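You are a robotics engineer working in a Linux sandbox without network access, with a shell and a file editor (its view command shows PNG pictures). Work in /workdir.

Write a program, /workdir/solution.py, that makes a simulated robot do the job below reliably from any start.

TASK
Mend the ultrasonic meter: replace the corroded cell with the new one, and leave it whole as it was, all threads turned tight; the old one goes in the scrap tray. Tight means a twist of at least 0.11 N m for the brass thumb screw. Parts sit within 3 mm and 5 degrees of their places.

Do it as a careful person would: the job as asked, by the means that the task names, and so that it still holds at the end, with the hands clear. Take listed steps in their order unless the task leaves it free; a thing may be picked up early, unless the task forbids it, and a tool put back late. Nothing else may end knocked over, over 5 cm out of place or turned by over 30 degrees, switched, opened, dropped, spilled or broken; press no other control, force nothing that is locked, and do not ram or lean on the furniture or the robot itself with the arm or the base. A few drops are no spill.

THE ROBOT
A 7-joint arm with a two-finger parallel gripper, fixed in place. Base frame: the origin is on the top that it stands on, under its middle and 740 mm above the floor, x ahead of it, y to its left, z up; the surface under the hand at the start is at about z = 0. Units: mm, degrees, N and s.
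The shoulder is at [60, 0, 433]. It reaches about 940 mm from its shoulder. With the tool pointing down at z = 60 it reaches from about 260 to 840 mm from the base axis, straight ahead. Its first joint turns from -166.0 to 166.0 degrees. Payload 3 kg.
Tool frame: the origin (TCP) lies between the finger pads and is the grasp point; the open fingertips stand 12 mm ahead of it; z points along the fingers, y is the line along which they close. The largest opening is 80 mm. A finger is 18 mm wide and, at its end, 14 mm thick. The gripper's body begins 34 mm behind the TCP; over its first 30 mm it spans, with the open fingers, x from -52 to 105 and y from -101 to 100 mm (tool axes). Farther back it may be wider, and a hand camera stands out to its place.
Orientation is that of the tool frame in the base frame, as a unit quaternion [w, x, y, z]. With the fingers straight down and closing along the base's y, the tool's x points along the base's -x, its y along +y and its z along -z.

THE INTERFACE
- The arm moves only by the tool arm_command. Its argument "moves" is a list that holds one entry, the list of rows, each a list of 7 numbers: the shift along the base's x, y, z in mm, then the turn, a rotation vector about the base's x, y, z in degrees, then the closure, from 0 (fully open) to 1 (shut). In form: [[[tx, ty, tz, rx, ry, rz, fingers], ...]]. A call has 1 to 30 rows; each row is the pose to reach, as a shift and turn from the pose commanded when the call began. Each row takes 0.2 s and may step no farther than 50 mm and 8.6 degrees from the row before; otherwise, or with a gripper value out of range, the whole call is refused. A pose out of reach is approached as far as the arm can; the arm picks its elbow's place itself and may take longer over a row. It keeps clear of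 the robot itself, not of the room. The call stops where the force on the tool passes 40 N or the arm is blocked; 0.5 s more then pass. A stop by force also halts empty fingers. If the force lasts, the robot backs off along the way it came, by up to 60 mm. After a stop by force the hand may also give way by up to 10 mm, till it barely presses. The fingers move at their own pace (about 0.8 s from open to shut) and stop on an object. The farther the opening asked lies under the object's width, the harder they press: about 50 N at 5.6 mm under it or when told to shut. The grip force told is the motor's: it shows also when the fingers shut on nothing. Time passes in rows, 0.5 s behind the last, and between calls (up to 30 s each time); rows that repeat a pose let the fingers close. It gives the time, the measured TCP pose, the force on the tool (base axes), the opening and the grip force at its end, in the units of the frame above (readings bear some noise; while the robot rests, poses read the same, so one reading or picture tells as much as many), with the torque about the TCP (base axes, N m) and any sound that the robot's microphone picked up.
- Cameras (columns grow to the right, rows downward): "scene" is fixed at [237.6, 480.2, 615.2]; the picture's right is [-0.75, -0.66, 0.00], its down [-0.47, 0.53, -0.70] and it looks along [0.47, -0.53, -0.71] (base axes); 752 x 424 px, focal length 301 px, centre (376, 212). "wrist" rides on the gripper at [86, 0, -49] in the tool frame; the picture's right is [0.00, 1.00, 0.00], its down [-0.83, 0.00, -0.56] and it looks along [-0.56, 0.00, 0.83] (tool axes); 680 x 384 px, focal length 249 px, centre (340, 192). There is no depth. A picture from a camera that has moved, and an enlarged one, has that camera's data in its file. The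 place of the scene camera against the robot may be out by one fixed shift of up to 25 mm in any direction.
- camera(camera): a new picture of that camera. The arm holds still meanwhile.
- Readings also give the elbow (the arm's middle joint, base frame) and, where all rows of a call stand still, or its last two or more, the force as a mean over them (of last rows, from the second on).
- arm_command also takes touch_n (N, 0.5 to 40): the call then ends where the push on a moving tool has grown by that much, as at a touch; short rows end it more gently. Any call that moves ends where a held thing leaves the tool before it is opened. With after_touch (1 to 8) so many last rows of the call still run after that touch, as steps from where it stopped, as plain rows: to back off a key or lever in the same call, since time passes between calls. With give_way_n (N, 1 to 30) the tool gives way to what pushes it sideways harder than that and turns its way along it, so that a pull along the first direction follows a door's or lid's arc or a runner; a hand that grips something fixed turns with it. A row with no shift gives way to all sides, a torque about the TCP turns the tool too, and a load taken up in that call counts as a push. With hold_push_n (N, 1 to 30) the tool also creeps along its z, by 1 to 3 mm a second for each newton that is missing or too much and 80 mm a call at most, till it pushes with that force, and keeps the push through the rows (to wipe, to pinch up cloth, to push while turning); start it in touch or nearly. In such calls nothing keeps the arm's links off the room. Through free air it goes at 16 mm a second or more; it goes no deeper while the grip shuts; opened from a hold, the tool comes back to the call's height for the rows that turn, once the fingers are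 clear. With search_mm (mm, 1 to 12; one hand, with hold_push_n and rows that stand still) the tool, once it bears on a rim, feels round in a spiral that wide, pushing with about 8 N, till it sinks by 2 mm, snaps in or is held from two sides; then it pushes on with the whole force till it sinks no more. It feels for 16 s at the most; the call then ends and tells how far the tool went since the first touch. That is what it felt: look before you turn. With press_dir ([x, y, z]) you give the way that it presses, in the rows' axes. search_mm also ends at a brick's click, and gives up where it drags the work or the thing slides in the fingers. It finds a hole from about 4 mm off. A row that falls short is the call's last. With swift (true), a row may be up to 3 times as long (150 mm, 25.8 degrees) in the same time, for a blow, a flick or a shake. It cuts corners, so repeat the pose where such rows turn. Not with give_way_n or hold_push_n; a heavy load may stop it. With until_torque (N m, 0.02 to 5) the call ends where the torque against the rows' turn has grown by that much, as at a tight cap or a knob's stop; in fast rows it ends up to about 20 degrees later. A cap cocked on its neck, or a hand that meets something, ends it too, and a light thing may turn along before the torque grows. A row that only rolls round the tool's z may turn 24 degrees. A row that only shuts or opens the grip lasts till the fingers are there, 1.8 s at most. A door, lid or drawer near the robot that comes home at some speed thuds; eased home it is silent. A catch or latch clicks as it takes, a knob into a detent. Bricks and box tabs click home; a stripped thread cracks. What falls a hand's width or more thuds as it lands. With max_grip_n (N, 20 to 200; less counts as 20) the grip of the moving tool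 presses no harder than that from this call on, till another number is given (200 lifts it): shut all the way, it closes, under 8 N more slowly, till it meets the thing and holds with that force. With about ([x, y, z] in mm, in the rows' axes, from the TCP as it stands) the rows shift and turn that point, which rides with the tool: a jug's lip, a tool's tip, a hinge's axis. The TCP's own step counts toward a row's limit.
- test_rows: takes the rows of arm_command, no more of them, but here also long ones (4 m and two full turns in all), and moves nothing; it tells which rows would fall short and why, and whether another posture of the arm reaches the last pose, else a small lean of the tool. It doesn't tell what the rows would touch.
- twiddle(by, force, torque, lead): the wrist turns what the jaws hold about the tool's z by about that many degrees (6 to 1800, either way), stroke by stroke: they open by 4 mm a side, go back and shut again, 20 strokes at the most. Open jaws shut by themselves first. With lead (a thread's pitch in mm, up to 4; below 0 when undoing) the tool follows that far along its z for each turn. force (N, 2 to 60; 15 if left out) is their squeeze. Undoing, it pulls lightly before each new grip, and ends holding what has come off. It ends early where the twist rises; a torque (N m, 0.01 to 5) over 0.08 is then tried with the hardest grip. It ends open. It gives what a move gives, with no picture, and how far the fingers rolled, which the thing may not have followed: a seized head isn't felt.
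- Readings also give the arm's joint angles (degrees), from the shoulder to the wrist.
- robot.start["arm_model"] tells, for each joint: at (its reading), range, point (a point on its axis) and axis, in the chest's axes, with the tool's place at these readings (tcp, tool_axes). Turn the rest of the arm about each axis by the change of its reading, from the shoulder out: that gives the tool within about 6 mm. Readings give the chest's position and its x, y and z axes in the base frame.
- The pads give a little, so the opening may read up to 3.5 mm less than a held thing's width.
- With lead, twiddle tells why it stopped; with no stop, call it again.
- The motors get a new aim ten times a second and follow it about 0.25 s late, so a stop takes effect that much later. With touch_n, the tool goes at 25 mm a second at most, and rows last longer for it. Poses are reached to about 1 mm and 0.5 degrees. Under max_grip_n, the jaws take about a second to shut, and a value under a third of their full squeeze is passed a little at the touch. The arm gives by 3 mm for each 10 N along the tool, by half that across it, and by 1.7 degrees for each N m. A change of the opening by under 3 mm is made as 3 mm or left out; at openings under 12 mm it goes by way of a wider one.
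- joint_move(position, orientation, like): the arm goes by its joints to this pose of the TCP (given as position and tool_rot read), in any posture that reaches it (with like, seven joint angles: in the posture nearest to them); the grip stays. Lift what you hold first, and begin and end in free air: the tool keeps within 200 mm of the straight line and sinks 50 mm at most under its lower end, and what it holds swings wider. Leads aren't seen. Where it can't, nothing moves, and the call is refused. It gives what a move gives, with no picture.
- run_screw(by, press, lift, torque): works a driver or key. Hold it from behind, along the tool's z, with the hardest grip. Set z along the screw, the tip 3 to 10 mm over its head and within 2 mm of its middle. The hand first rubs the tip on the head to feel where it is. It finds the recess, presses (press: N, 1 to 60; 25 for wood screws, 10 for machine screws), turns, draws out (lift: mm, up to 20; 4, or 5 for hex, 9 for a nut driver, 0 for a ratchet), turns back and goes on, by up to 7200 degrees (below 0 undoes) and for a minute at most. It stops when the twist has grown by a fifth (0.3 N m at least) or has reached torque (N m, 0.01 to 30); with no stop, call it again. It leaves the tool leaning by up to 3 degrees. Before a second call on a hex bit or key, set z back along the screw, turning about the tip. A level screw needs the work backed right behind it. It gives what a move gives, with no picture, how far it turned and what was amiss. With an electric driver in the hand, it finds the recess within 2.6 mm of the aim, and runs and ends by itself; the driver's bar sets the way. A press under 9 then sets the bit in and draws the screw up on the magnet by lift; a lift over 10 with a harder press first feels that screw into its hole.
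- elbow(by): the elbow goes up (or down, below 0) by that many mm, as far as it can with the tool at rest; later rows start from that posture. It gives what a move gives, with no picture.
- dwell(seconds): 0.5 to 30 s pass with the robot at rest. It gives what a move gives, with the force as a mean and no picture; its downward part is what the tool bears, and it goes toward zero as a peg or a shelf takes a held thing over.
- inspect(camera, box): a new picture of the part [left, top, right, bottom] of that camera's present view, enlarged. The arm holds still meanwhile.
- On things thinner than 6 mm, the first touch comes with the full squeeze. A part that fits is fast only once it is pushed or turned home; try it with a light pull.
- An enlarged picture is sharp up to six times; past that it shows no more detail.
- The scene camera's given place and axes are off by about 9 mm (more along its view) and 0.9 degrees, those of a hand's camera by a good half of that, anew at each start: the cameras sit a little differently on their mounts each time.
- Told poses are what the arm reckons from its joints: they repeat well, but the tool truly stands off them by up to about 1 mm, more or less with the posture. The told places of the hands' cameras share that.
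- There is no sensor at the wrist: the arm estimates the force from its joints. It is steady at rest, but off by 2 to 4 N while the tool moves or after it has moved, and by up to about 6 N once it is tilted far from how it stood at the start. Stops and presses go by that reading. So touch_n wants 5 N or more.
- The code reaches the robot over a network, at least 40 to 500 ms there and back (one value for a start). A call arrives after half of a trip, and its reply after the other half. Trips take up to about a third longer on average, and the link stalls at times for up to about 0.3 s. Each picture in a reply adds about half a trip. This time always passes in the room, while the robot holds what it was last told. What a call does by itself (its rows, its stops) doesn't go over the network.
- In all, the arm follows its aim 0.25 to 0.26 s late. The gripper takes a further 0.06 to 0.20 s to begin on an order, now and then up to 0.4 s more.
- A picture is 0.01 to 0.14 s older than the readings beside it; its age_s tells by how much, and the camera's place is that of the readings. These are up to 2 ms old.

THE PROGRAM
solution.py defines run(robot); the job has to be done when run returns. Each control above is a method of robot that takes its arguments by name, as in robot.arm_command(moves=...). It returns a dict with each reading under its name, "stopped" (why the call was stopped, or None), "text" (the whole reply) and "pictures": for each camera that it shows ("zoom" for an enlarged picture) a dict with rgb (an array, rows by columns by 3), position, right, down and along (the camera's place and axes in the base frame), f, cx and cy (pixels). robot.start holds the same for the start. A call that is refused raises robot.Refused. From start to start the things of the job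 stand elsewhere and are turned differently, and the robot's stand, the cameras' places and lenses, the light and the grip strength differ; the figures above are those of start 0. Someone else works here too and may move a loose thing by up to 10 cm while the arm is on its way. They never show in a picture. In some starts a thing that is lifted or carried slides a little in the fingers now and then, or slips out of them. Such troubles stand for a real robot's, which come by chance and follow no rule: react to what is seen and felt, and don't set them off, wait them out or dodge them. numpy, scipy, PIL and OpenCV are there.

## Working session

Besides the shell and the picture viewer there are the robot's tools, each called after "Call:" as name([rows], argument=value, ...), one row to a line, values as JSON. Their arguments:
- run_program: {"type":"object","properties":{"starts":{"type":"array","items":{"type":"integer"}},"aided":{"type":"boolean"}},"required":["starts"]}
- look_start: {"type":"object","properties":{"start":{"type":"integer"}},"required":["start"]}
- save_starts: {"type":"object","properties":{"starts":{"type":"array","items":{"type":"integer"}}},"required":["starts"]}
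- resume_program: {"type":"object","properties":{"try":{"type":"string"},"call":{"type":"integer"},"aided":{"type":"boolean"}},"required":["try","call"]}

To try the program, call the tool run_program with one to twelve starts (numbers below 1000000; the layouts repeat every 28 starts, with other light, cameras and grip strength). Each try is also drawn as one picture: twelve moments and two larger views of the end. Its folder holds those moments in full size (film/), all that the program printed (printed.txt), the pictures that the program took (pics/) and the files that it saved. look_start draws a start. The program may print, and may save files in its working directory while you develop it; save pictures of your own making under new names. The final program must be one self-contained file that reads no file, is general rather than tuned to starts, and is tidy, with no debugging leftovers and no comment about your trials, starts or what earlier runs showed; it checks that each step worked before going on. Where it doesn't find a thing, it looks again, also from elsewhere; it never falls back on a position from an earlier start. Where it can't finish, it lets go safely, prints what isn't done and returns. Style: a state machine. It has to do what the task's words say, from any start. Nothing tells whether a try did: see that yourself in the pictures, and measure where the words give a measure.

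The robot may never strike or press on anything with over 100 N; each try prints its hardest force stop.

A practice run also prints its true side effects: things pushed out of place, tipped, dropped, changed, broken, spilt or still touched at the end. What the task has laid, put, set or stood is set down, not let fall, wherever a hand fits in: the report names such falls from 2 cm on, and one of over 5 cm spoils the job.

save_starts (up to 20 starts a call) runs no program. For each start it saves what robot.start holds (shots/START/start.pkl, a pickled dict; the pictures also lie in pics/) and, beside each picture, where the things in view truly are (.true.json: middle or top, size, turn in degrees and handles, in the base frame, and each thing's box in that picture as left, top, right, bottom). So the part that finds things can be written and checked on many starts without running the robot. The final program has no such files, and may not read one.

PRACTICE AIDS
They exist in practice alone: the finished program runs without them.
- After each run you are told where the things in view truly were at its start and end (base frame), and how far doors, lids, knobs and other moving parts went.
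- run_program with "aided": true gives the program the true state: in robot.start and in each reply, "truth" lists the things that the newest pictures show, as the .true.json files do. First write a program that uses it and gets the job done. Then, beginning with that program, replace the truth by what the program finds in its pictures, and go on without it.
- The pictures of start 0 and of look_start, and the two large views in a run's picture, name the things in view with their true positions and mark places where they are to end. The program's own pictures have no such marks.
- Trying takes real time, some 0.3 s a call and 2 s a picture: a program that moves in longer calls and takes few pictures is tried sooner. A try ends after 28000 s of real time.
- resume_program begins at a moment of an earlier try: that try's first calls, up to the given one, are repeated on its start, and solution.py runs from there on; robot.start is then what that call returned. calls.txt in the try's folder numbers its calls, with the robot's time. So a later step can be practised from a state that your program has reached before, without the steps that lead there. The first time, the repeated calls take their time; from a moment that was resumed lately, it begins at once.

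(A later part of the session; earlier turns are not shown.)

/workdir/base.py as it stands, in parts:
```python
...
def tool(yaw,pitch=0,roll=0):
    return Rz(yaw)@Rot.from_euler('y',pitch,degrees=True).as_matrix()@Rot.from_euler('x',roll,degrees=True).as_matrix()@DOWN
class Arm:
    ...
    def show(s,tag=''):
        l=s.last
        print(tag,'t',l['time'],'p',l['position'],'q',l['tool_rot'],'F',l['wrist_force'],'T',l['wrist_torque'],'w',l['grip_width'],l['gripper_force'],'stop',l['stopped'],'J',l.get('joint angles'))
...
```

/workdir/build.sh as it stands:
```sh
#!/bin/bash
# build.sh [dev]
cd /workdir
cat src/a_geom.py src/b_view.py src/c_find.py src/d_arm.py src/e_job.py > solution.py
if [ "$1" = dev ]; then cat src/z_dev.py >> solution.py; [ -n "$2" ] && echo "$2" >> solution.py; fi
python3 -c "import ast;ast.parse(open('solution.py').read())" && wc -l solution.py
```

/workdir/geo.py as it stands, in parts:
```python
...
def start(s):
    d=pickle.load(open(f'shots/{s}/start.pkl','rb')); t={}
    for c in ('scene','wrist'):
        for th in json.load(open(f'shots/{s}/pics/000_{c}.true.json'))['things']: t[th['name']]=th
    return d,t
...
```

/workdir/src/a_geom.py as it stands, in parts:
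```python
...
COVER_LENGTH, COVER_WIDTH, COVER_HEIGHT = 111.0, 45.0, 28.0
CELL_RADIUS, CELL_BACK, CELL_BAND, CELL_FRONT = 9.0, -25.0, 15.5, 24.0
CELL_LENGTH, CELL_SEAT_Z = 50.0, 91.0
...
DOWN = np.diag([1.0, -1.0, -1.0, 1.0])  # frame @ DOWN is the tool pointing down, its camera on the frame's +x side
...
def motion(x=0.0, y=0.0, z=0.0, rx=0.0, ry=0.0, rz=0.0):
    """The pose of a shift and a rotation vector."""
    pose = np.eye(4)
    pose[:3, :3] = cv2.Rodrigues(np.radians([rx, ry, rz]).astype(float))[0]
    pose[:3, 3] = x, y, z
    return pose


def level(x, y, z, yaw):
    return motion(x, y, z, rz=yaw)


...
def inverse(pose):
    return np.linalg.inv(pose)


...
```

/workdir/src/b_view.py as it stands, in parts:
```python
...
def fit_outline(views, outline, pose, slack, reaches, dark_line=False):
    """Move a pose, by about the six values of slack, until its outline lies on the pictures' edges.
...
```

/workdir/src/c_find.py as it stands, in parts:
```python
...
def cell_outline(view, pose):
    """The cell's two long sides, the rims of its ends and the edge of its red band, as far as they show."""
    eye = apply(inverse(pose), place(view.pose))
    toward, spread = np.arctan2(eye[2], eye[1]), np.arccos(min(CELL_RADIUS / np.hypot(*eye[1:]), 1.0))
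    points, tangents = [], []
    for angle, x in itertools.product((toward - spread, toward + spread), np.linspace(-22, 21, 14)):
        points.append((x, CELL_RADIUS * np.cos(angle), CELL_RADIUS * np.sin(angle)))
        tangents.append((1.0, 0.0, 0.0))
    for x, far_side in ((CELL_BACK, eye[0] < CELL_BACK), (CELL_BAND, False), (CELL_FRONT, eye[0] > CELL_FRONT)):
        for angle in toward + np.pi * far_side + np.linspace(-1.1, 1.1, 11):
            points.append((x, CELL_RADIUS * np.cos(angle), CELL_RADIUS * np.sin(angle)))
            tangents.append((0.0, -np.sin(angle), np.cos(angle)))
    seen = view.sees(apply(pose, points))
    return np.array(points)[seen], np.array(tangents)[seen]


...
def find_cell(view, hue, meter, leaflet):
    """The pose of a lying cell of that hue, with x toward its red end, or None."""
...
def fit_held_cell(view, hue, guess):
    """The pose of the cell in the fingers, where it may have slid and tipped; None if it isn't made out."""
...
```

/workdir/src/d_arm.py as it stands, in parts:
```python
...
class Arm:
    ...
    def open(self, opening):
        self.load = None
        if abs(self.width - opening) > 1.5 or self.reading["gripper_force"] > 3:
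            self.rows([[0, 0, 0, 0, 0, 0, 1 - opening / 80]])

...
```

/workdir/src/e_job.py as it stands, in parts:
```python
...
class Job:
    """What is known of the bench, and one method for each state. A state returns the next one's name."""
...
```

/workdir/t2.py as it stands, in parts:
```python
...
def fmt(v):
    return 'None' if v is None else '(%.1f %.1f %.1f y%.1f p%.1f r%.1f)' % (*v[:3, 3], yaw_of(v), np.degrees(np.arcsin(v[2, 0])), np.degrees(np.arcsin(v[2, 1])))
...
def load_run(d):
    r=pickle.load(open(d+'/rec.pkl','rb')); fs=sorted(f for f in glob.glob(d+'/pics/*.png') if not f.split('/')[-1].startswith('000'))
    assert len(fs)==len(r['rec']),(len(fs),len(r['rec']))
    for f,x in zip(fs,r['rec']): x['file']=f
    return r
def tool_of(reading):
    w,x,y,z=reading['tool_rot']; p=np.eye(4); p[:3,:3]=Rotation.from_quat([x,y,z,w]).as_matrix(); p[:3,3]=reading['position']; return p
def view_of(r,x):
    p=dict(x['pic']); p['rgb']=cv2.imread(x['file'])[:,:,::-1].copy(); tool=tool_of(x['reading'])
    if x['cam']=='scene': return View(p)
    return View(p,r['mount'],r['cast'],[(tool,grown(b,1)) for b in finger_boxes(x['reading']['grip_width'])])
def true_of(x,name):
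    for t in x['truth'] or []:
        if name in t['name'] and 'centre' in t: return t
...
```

View /workdir/pics/t.png

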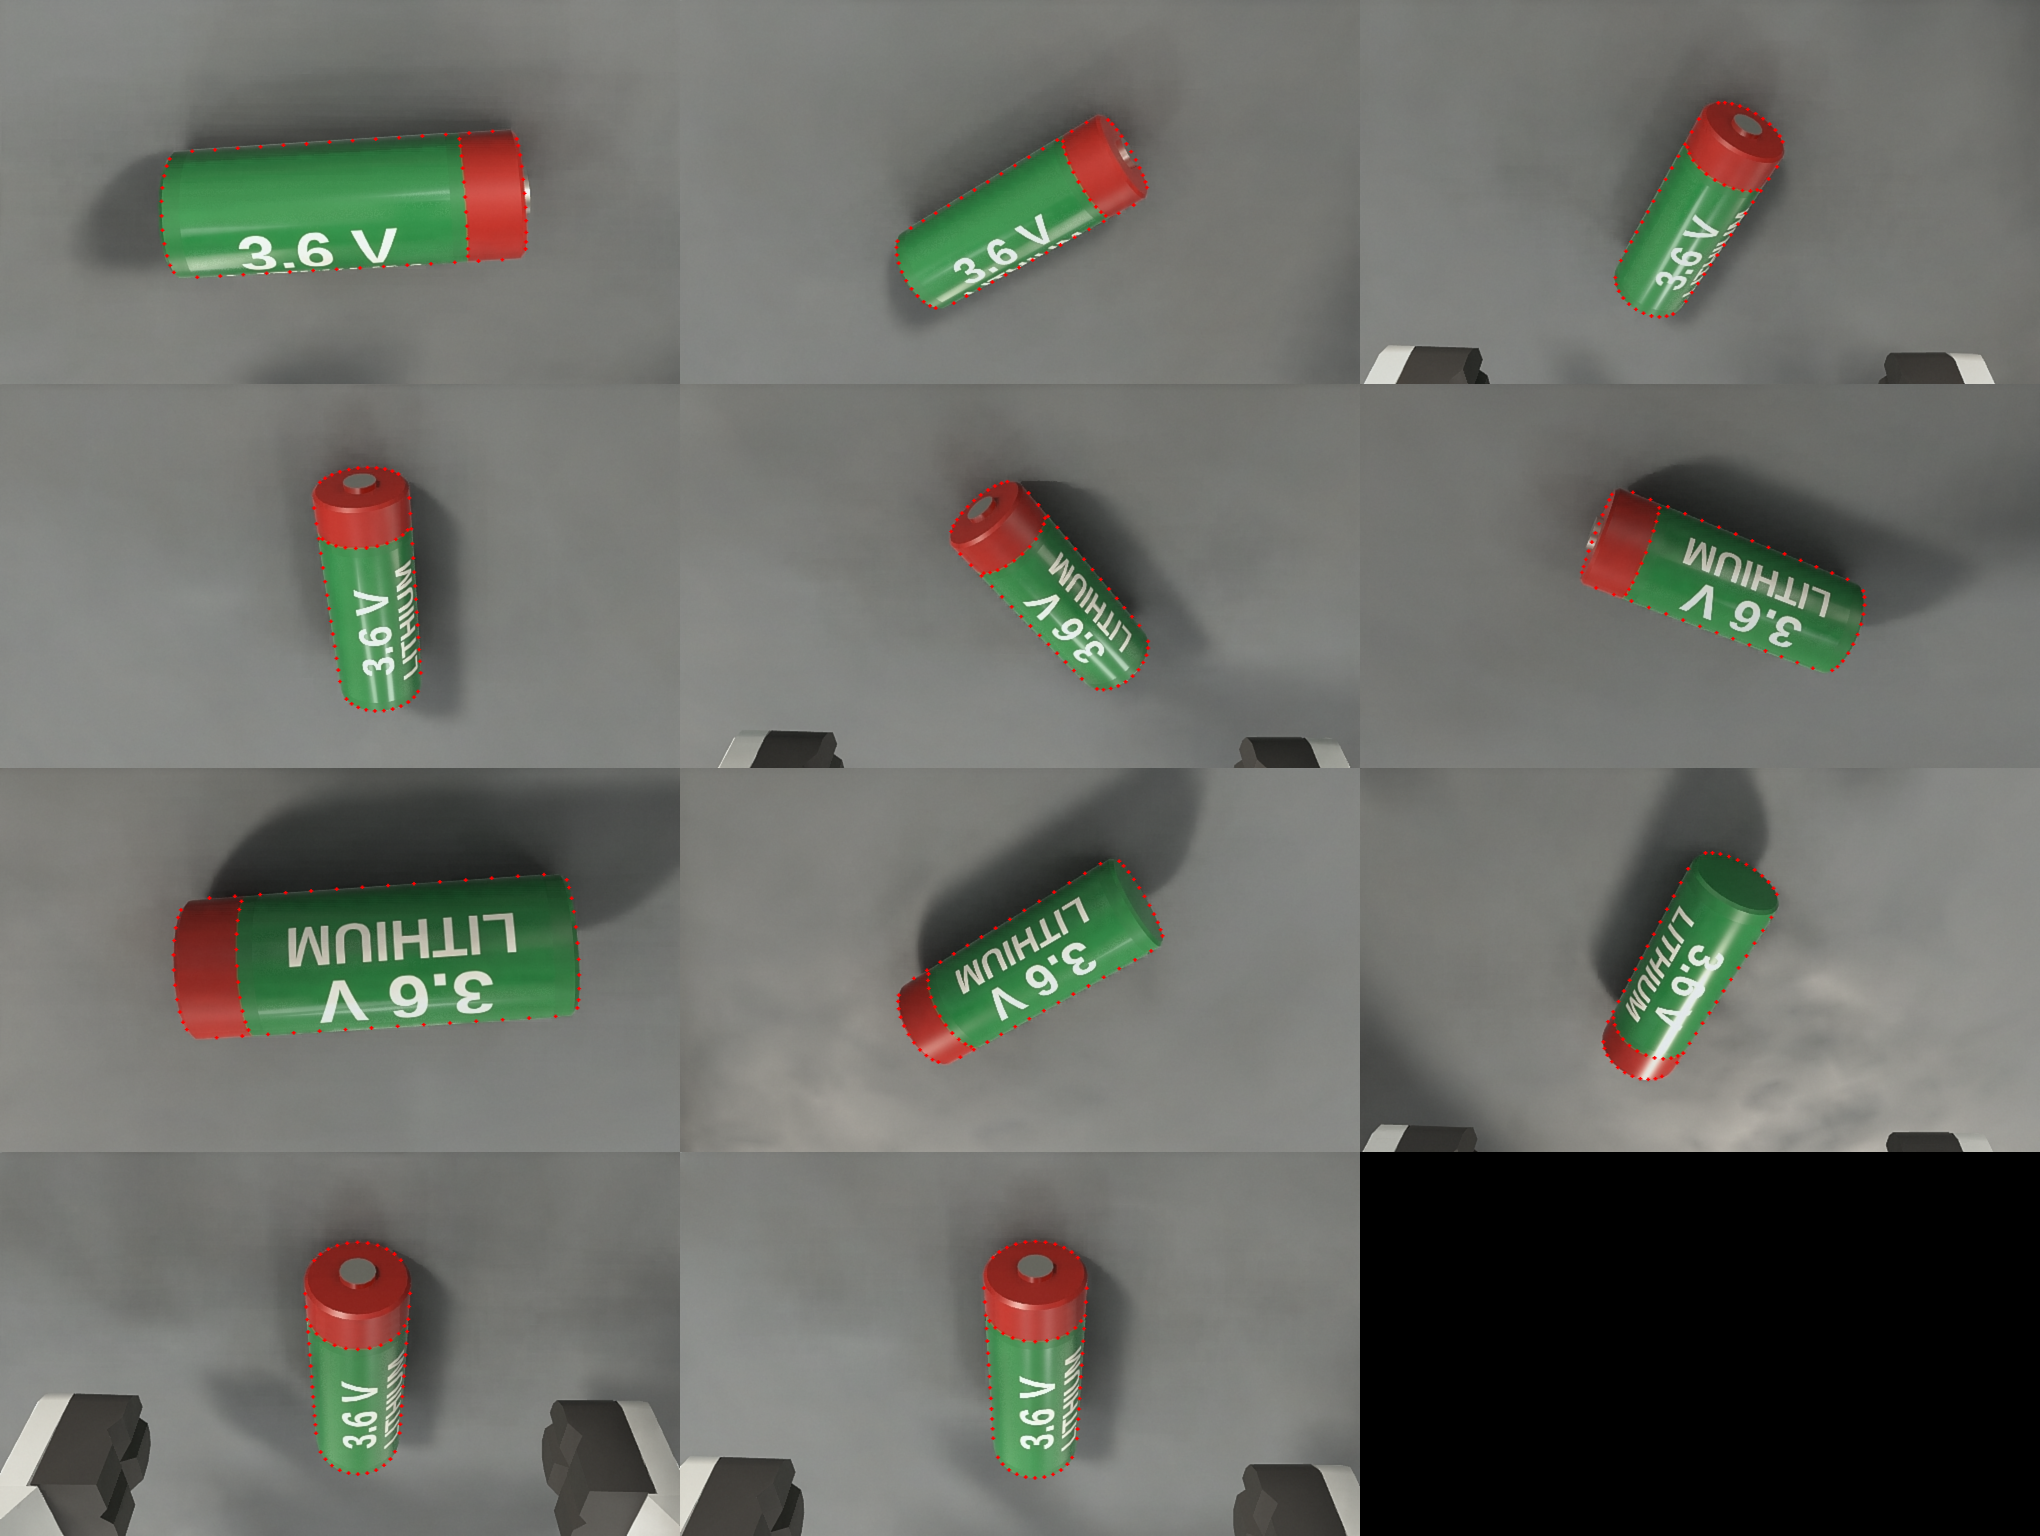

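```bash
cd /workdir && python3 - <<'E'
p='src/a_geom.py'; s=open(p).read()
s=s.replace("CELL_RADIUS, CELL_BACK, CELL_BAND, CELL_FRONT = 9.0, -25.0, 15.5, 24.0","CELL_RADIUS, CELL_RIM_RADIUS = 9.0, 8.8\nCELL_BACK, CELL_BAND, CELL_FRONT = -24.35, 16.1, 23.55")
open(p,'w').write(s)
p='src/c_find.py'; s=open(p).read()
s=s.replace("""    for x, far_side in ((CELL_BACK, eye[0] < CELL_BACK), (CELL_BAND, False), (CELL_FRONT, eye[0] > CELL_FRONT)):
        for angle in toward + np.pi * far_side + np.linspace(-1.1, 1.1, 11):
            points.append((x, CELL_RADIUS * np.cos(angle), CELL_RADIUS * np.sin(angle)))
""","""    for x, radius, far_side in ((CELL_BACK, CELL_RIM_RADIUS, eye[0] < CELL_BACK), (CELL_BAND, CELL_RADIUS, False),
                                (CELL_FRONT, CELL_RIM_RADIUS, eye[0] > CELL_FRONT)):
        for angle in toward + np.pi * far_side + np.linspace(-1.1, 1.1, 11):
            points.append((x, radius * np.cos(angle), radius * np.sin(angle)))
""")
open(p,'w').write(s)
E
cat > t5.py <<'E'
from t2 import *
r=load_run('runs/019_start0'); ims=[]
for x in r['rec']:
    if x['state'] in('insert_cell',):
        v=view_of(r,x); t=true_of(x,'new cell'); tool=tool_of(x['reading'])
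        c=fit_held_cell(v,'green',tool@DOWN@motion(z=-4.5))
        print(x['file'],t['centre'],fmt(c),fmt(inverse(tool)@c))
for d in ('runs/020_start0','runs/020_start3'):
  r=load_run(d)
  for x in r['rec'][10:]:
    v=view_of(r,x); t=true_of(x,'new cell'); c=find_cell(v,'green',r['meter'],None)
    if c is None or t is None: print(None); continue
    c2,share=fit_outline([v],cell_outline,c,(4,4,4,.01,5,6),(3,1.5,1)); T=level(*t['centre'],t['yaw'])
    print(fmt(inverse(T)@c),fmt(inverse(T)@c2),round(share,2))
E
python3 t5.py
```

```text
runs/019_start0/pics/146_zoom.png [538.0, 237.0, 119.0] (537.8 237.8 118.7 y-179.8 p1.1 r0.2) (2.1 0.5 4.7 y-0.1 p-1.2 r0.0)
runs/019_start0/pics/149_zoom.png [537.0, 192.0, 114.0] (537.4 192.4 114.1 y179.8 p0.8 r-0.0) (2.1 0.6 4.7 y-0.0 p-1.3 r0.0)
(0.3 0.6 1.4 y-1.3 p-1.6 r0.0) (0.2 0.0 0.0 y0.0 p0.2 r0.0) 0.93
(0.2 -0.2 -0.4 y-0.3 p0.0 r0.0) (0.3 0.2 -0.3 y0.4 p1.2 r-0.0) 0.82
(0.2 0.2 0.4 y1.2 p1.6 r-0.0) (0.4 0.4 0.4 y0.1 p0.6 r0.0) 0.89
(0.8 -0.1 0.4 y0.4 p0.5 r-0.0) (0.8 -0.0 0.2 y-0.2 p0.2 r0.0) 0.98
(0.4 -0.3 0.4 y-0.0 p0.5 r0.0) (0.3 -0.2 -0.1 y-0.3 p0.2 r0.0) 0.87
(0.5 -0.5 0.4 y-0.4 p0.5 r0.0) (0.4 -0.4 -0.1 y-0.4 p0.2 r0.0) 0.95
(0.2 -0.4 0.7 y-1.2 p1.4 r0.0) (-0.1 -0.1 -0.5 y0.5 p-1.2 r0.0) 0.97
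(0.0 -0.4 -0.2 y-0.4 p0.3 r0.0) (-0.1 -1.0 0.4 y-0.7 p0.6 r0.0) 0.97
(0.0 -0.1 0.4 y0.7 p-1.4 r0.0) (-0.3 -0.5 0.8 y0.1 p-0.5 r-0.0) 1.0
(-0.5 -0.3 0.1 y-0.4 p-2.9 r0.1) (-0.5 -0.0 0.2 y-0.0 p-0.3 r0.1) 0.98
(0.6 -0.1 0.4 y-0.1 p0.9 r-0.0) (-0.0 -0.0 -0.4 y-0.3 p-0.3 r-0.0) 0.97
(0.7 -0.2 0.1 y-0.4 p0.8 r-0.0) (0.1 -0.2 -0.4 y-0.4 p-0.2 r-0.0) 0.93
(1.2 0.9 -0.1 y-0.6 p-2.7 r0.0) (-0.3 0.8 0.4 y0.2 p-1.1 r0.0) 1.0
(0.5 0.5 0.0 y0.8 p0.8 r-0.0) (0.6 0.6 -0.2 y0.3 p0.3 r0.0) 0.97
(0.6 0.6 0.2 y0.0 p1.0 r-0.0) (0.8 0.5 0.3 y0.3 p0.4 r-0.0) 0.98
(0.6 0.2 0.8 y-0.8 p1.5 r0.0) (0.6 0.4 0.2 y0.0 p0.4 r-0.0) 0.97
(0.1 0.6 -0.4 y-0.9 p2.1 r0.0) (-0.0 0.7 -0.7 y0.9 p-1.1 r0.0) 0.95
(0.1 0.4 -0.5 y-0.5 p0.7 r0.0) (-0.1 -0.4 0.4 y0.1 p0.2 r0.0) 0.97
(0.1 0.3 0.1 y0.8 p-1.4 r0.0) (-0.2 -0.2 0.4 y0.6 p-0.7 r0.0) 1.0
(0.2 0.3 -0.2 y0.5 p-0.8 r0.0) (-0.3 -0.1 0.5 y0.7 p-1.6 r0.0) 0.97
(-0.1 0.6 0.3 y0.3 p-0.8 r0.0) (-0.3 0.6 0.5 y0.2 p-0.9 r-0.0) 0.98
(0.1 0.4 -0.4 y-0.3 p-0.8 r-0.0) (-0.4 0.6 0.0 y-0.0 p-0.6 r0.0) 0.95
(0.3 0.5 0.2 y0.4 p1.2 r-0.0) (-0.1 0.5 -0.5 y0.3 p-0.1 r-0.0) 0.95
(0.4 0.5 -0.2 y0.1 p0.6 r-0.0) (0.3 0.4 -0.4 y0.3 p-0.1 r-0.0) 0.97
(0.1 0.6 -0.1 y0.2 p-0.7 r0.0) (-0.3 0.5 0.2 y0.3 p-0.5 r0.0) 0.97
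(0.2 0.7 -0.4 y0.2 p-0.6 r0.0) (-0.4 0.5 0.2 y0.5 p-0.7 r0.0) 0.95
```

```bash
cd /workdir; cat > x_notight.py <<'E'
Job.start_screw=lambda self: 'withdraw'
E
./build.sh dev "$(cat x_notight.py)"; cat > show.sh <<'E'
#!/bin/bash
# show.sh run start...
r=$1; shift
for s in "$@"; do echo "######## $s"; grep -v ' lcd \| pull rise\|screw   ' runs/${r}_start$s/printed.txt | cut -c1-${W:-230}; done
E
chmod +x show.sh
```

```text
1548 solution.py
```

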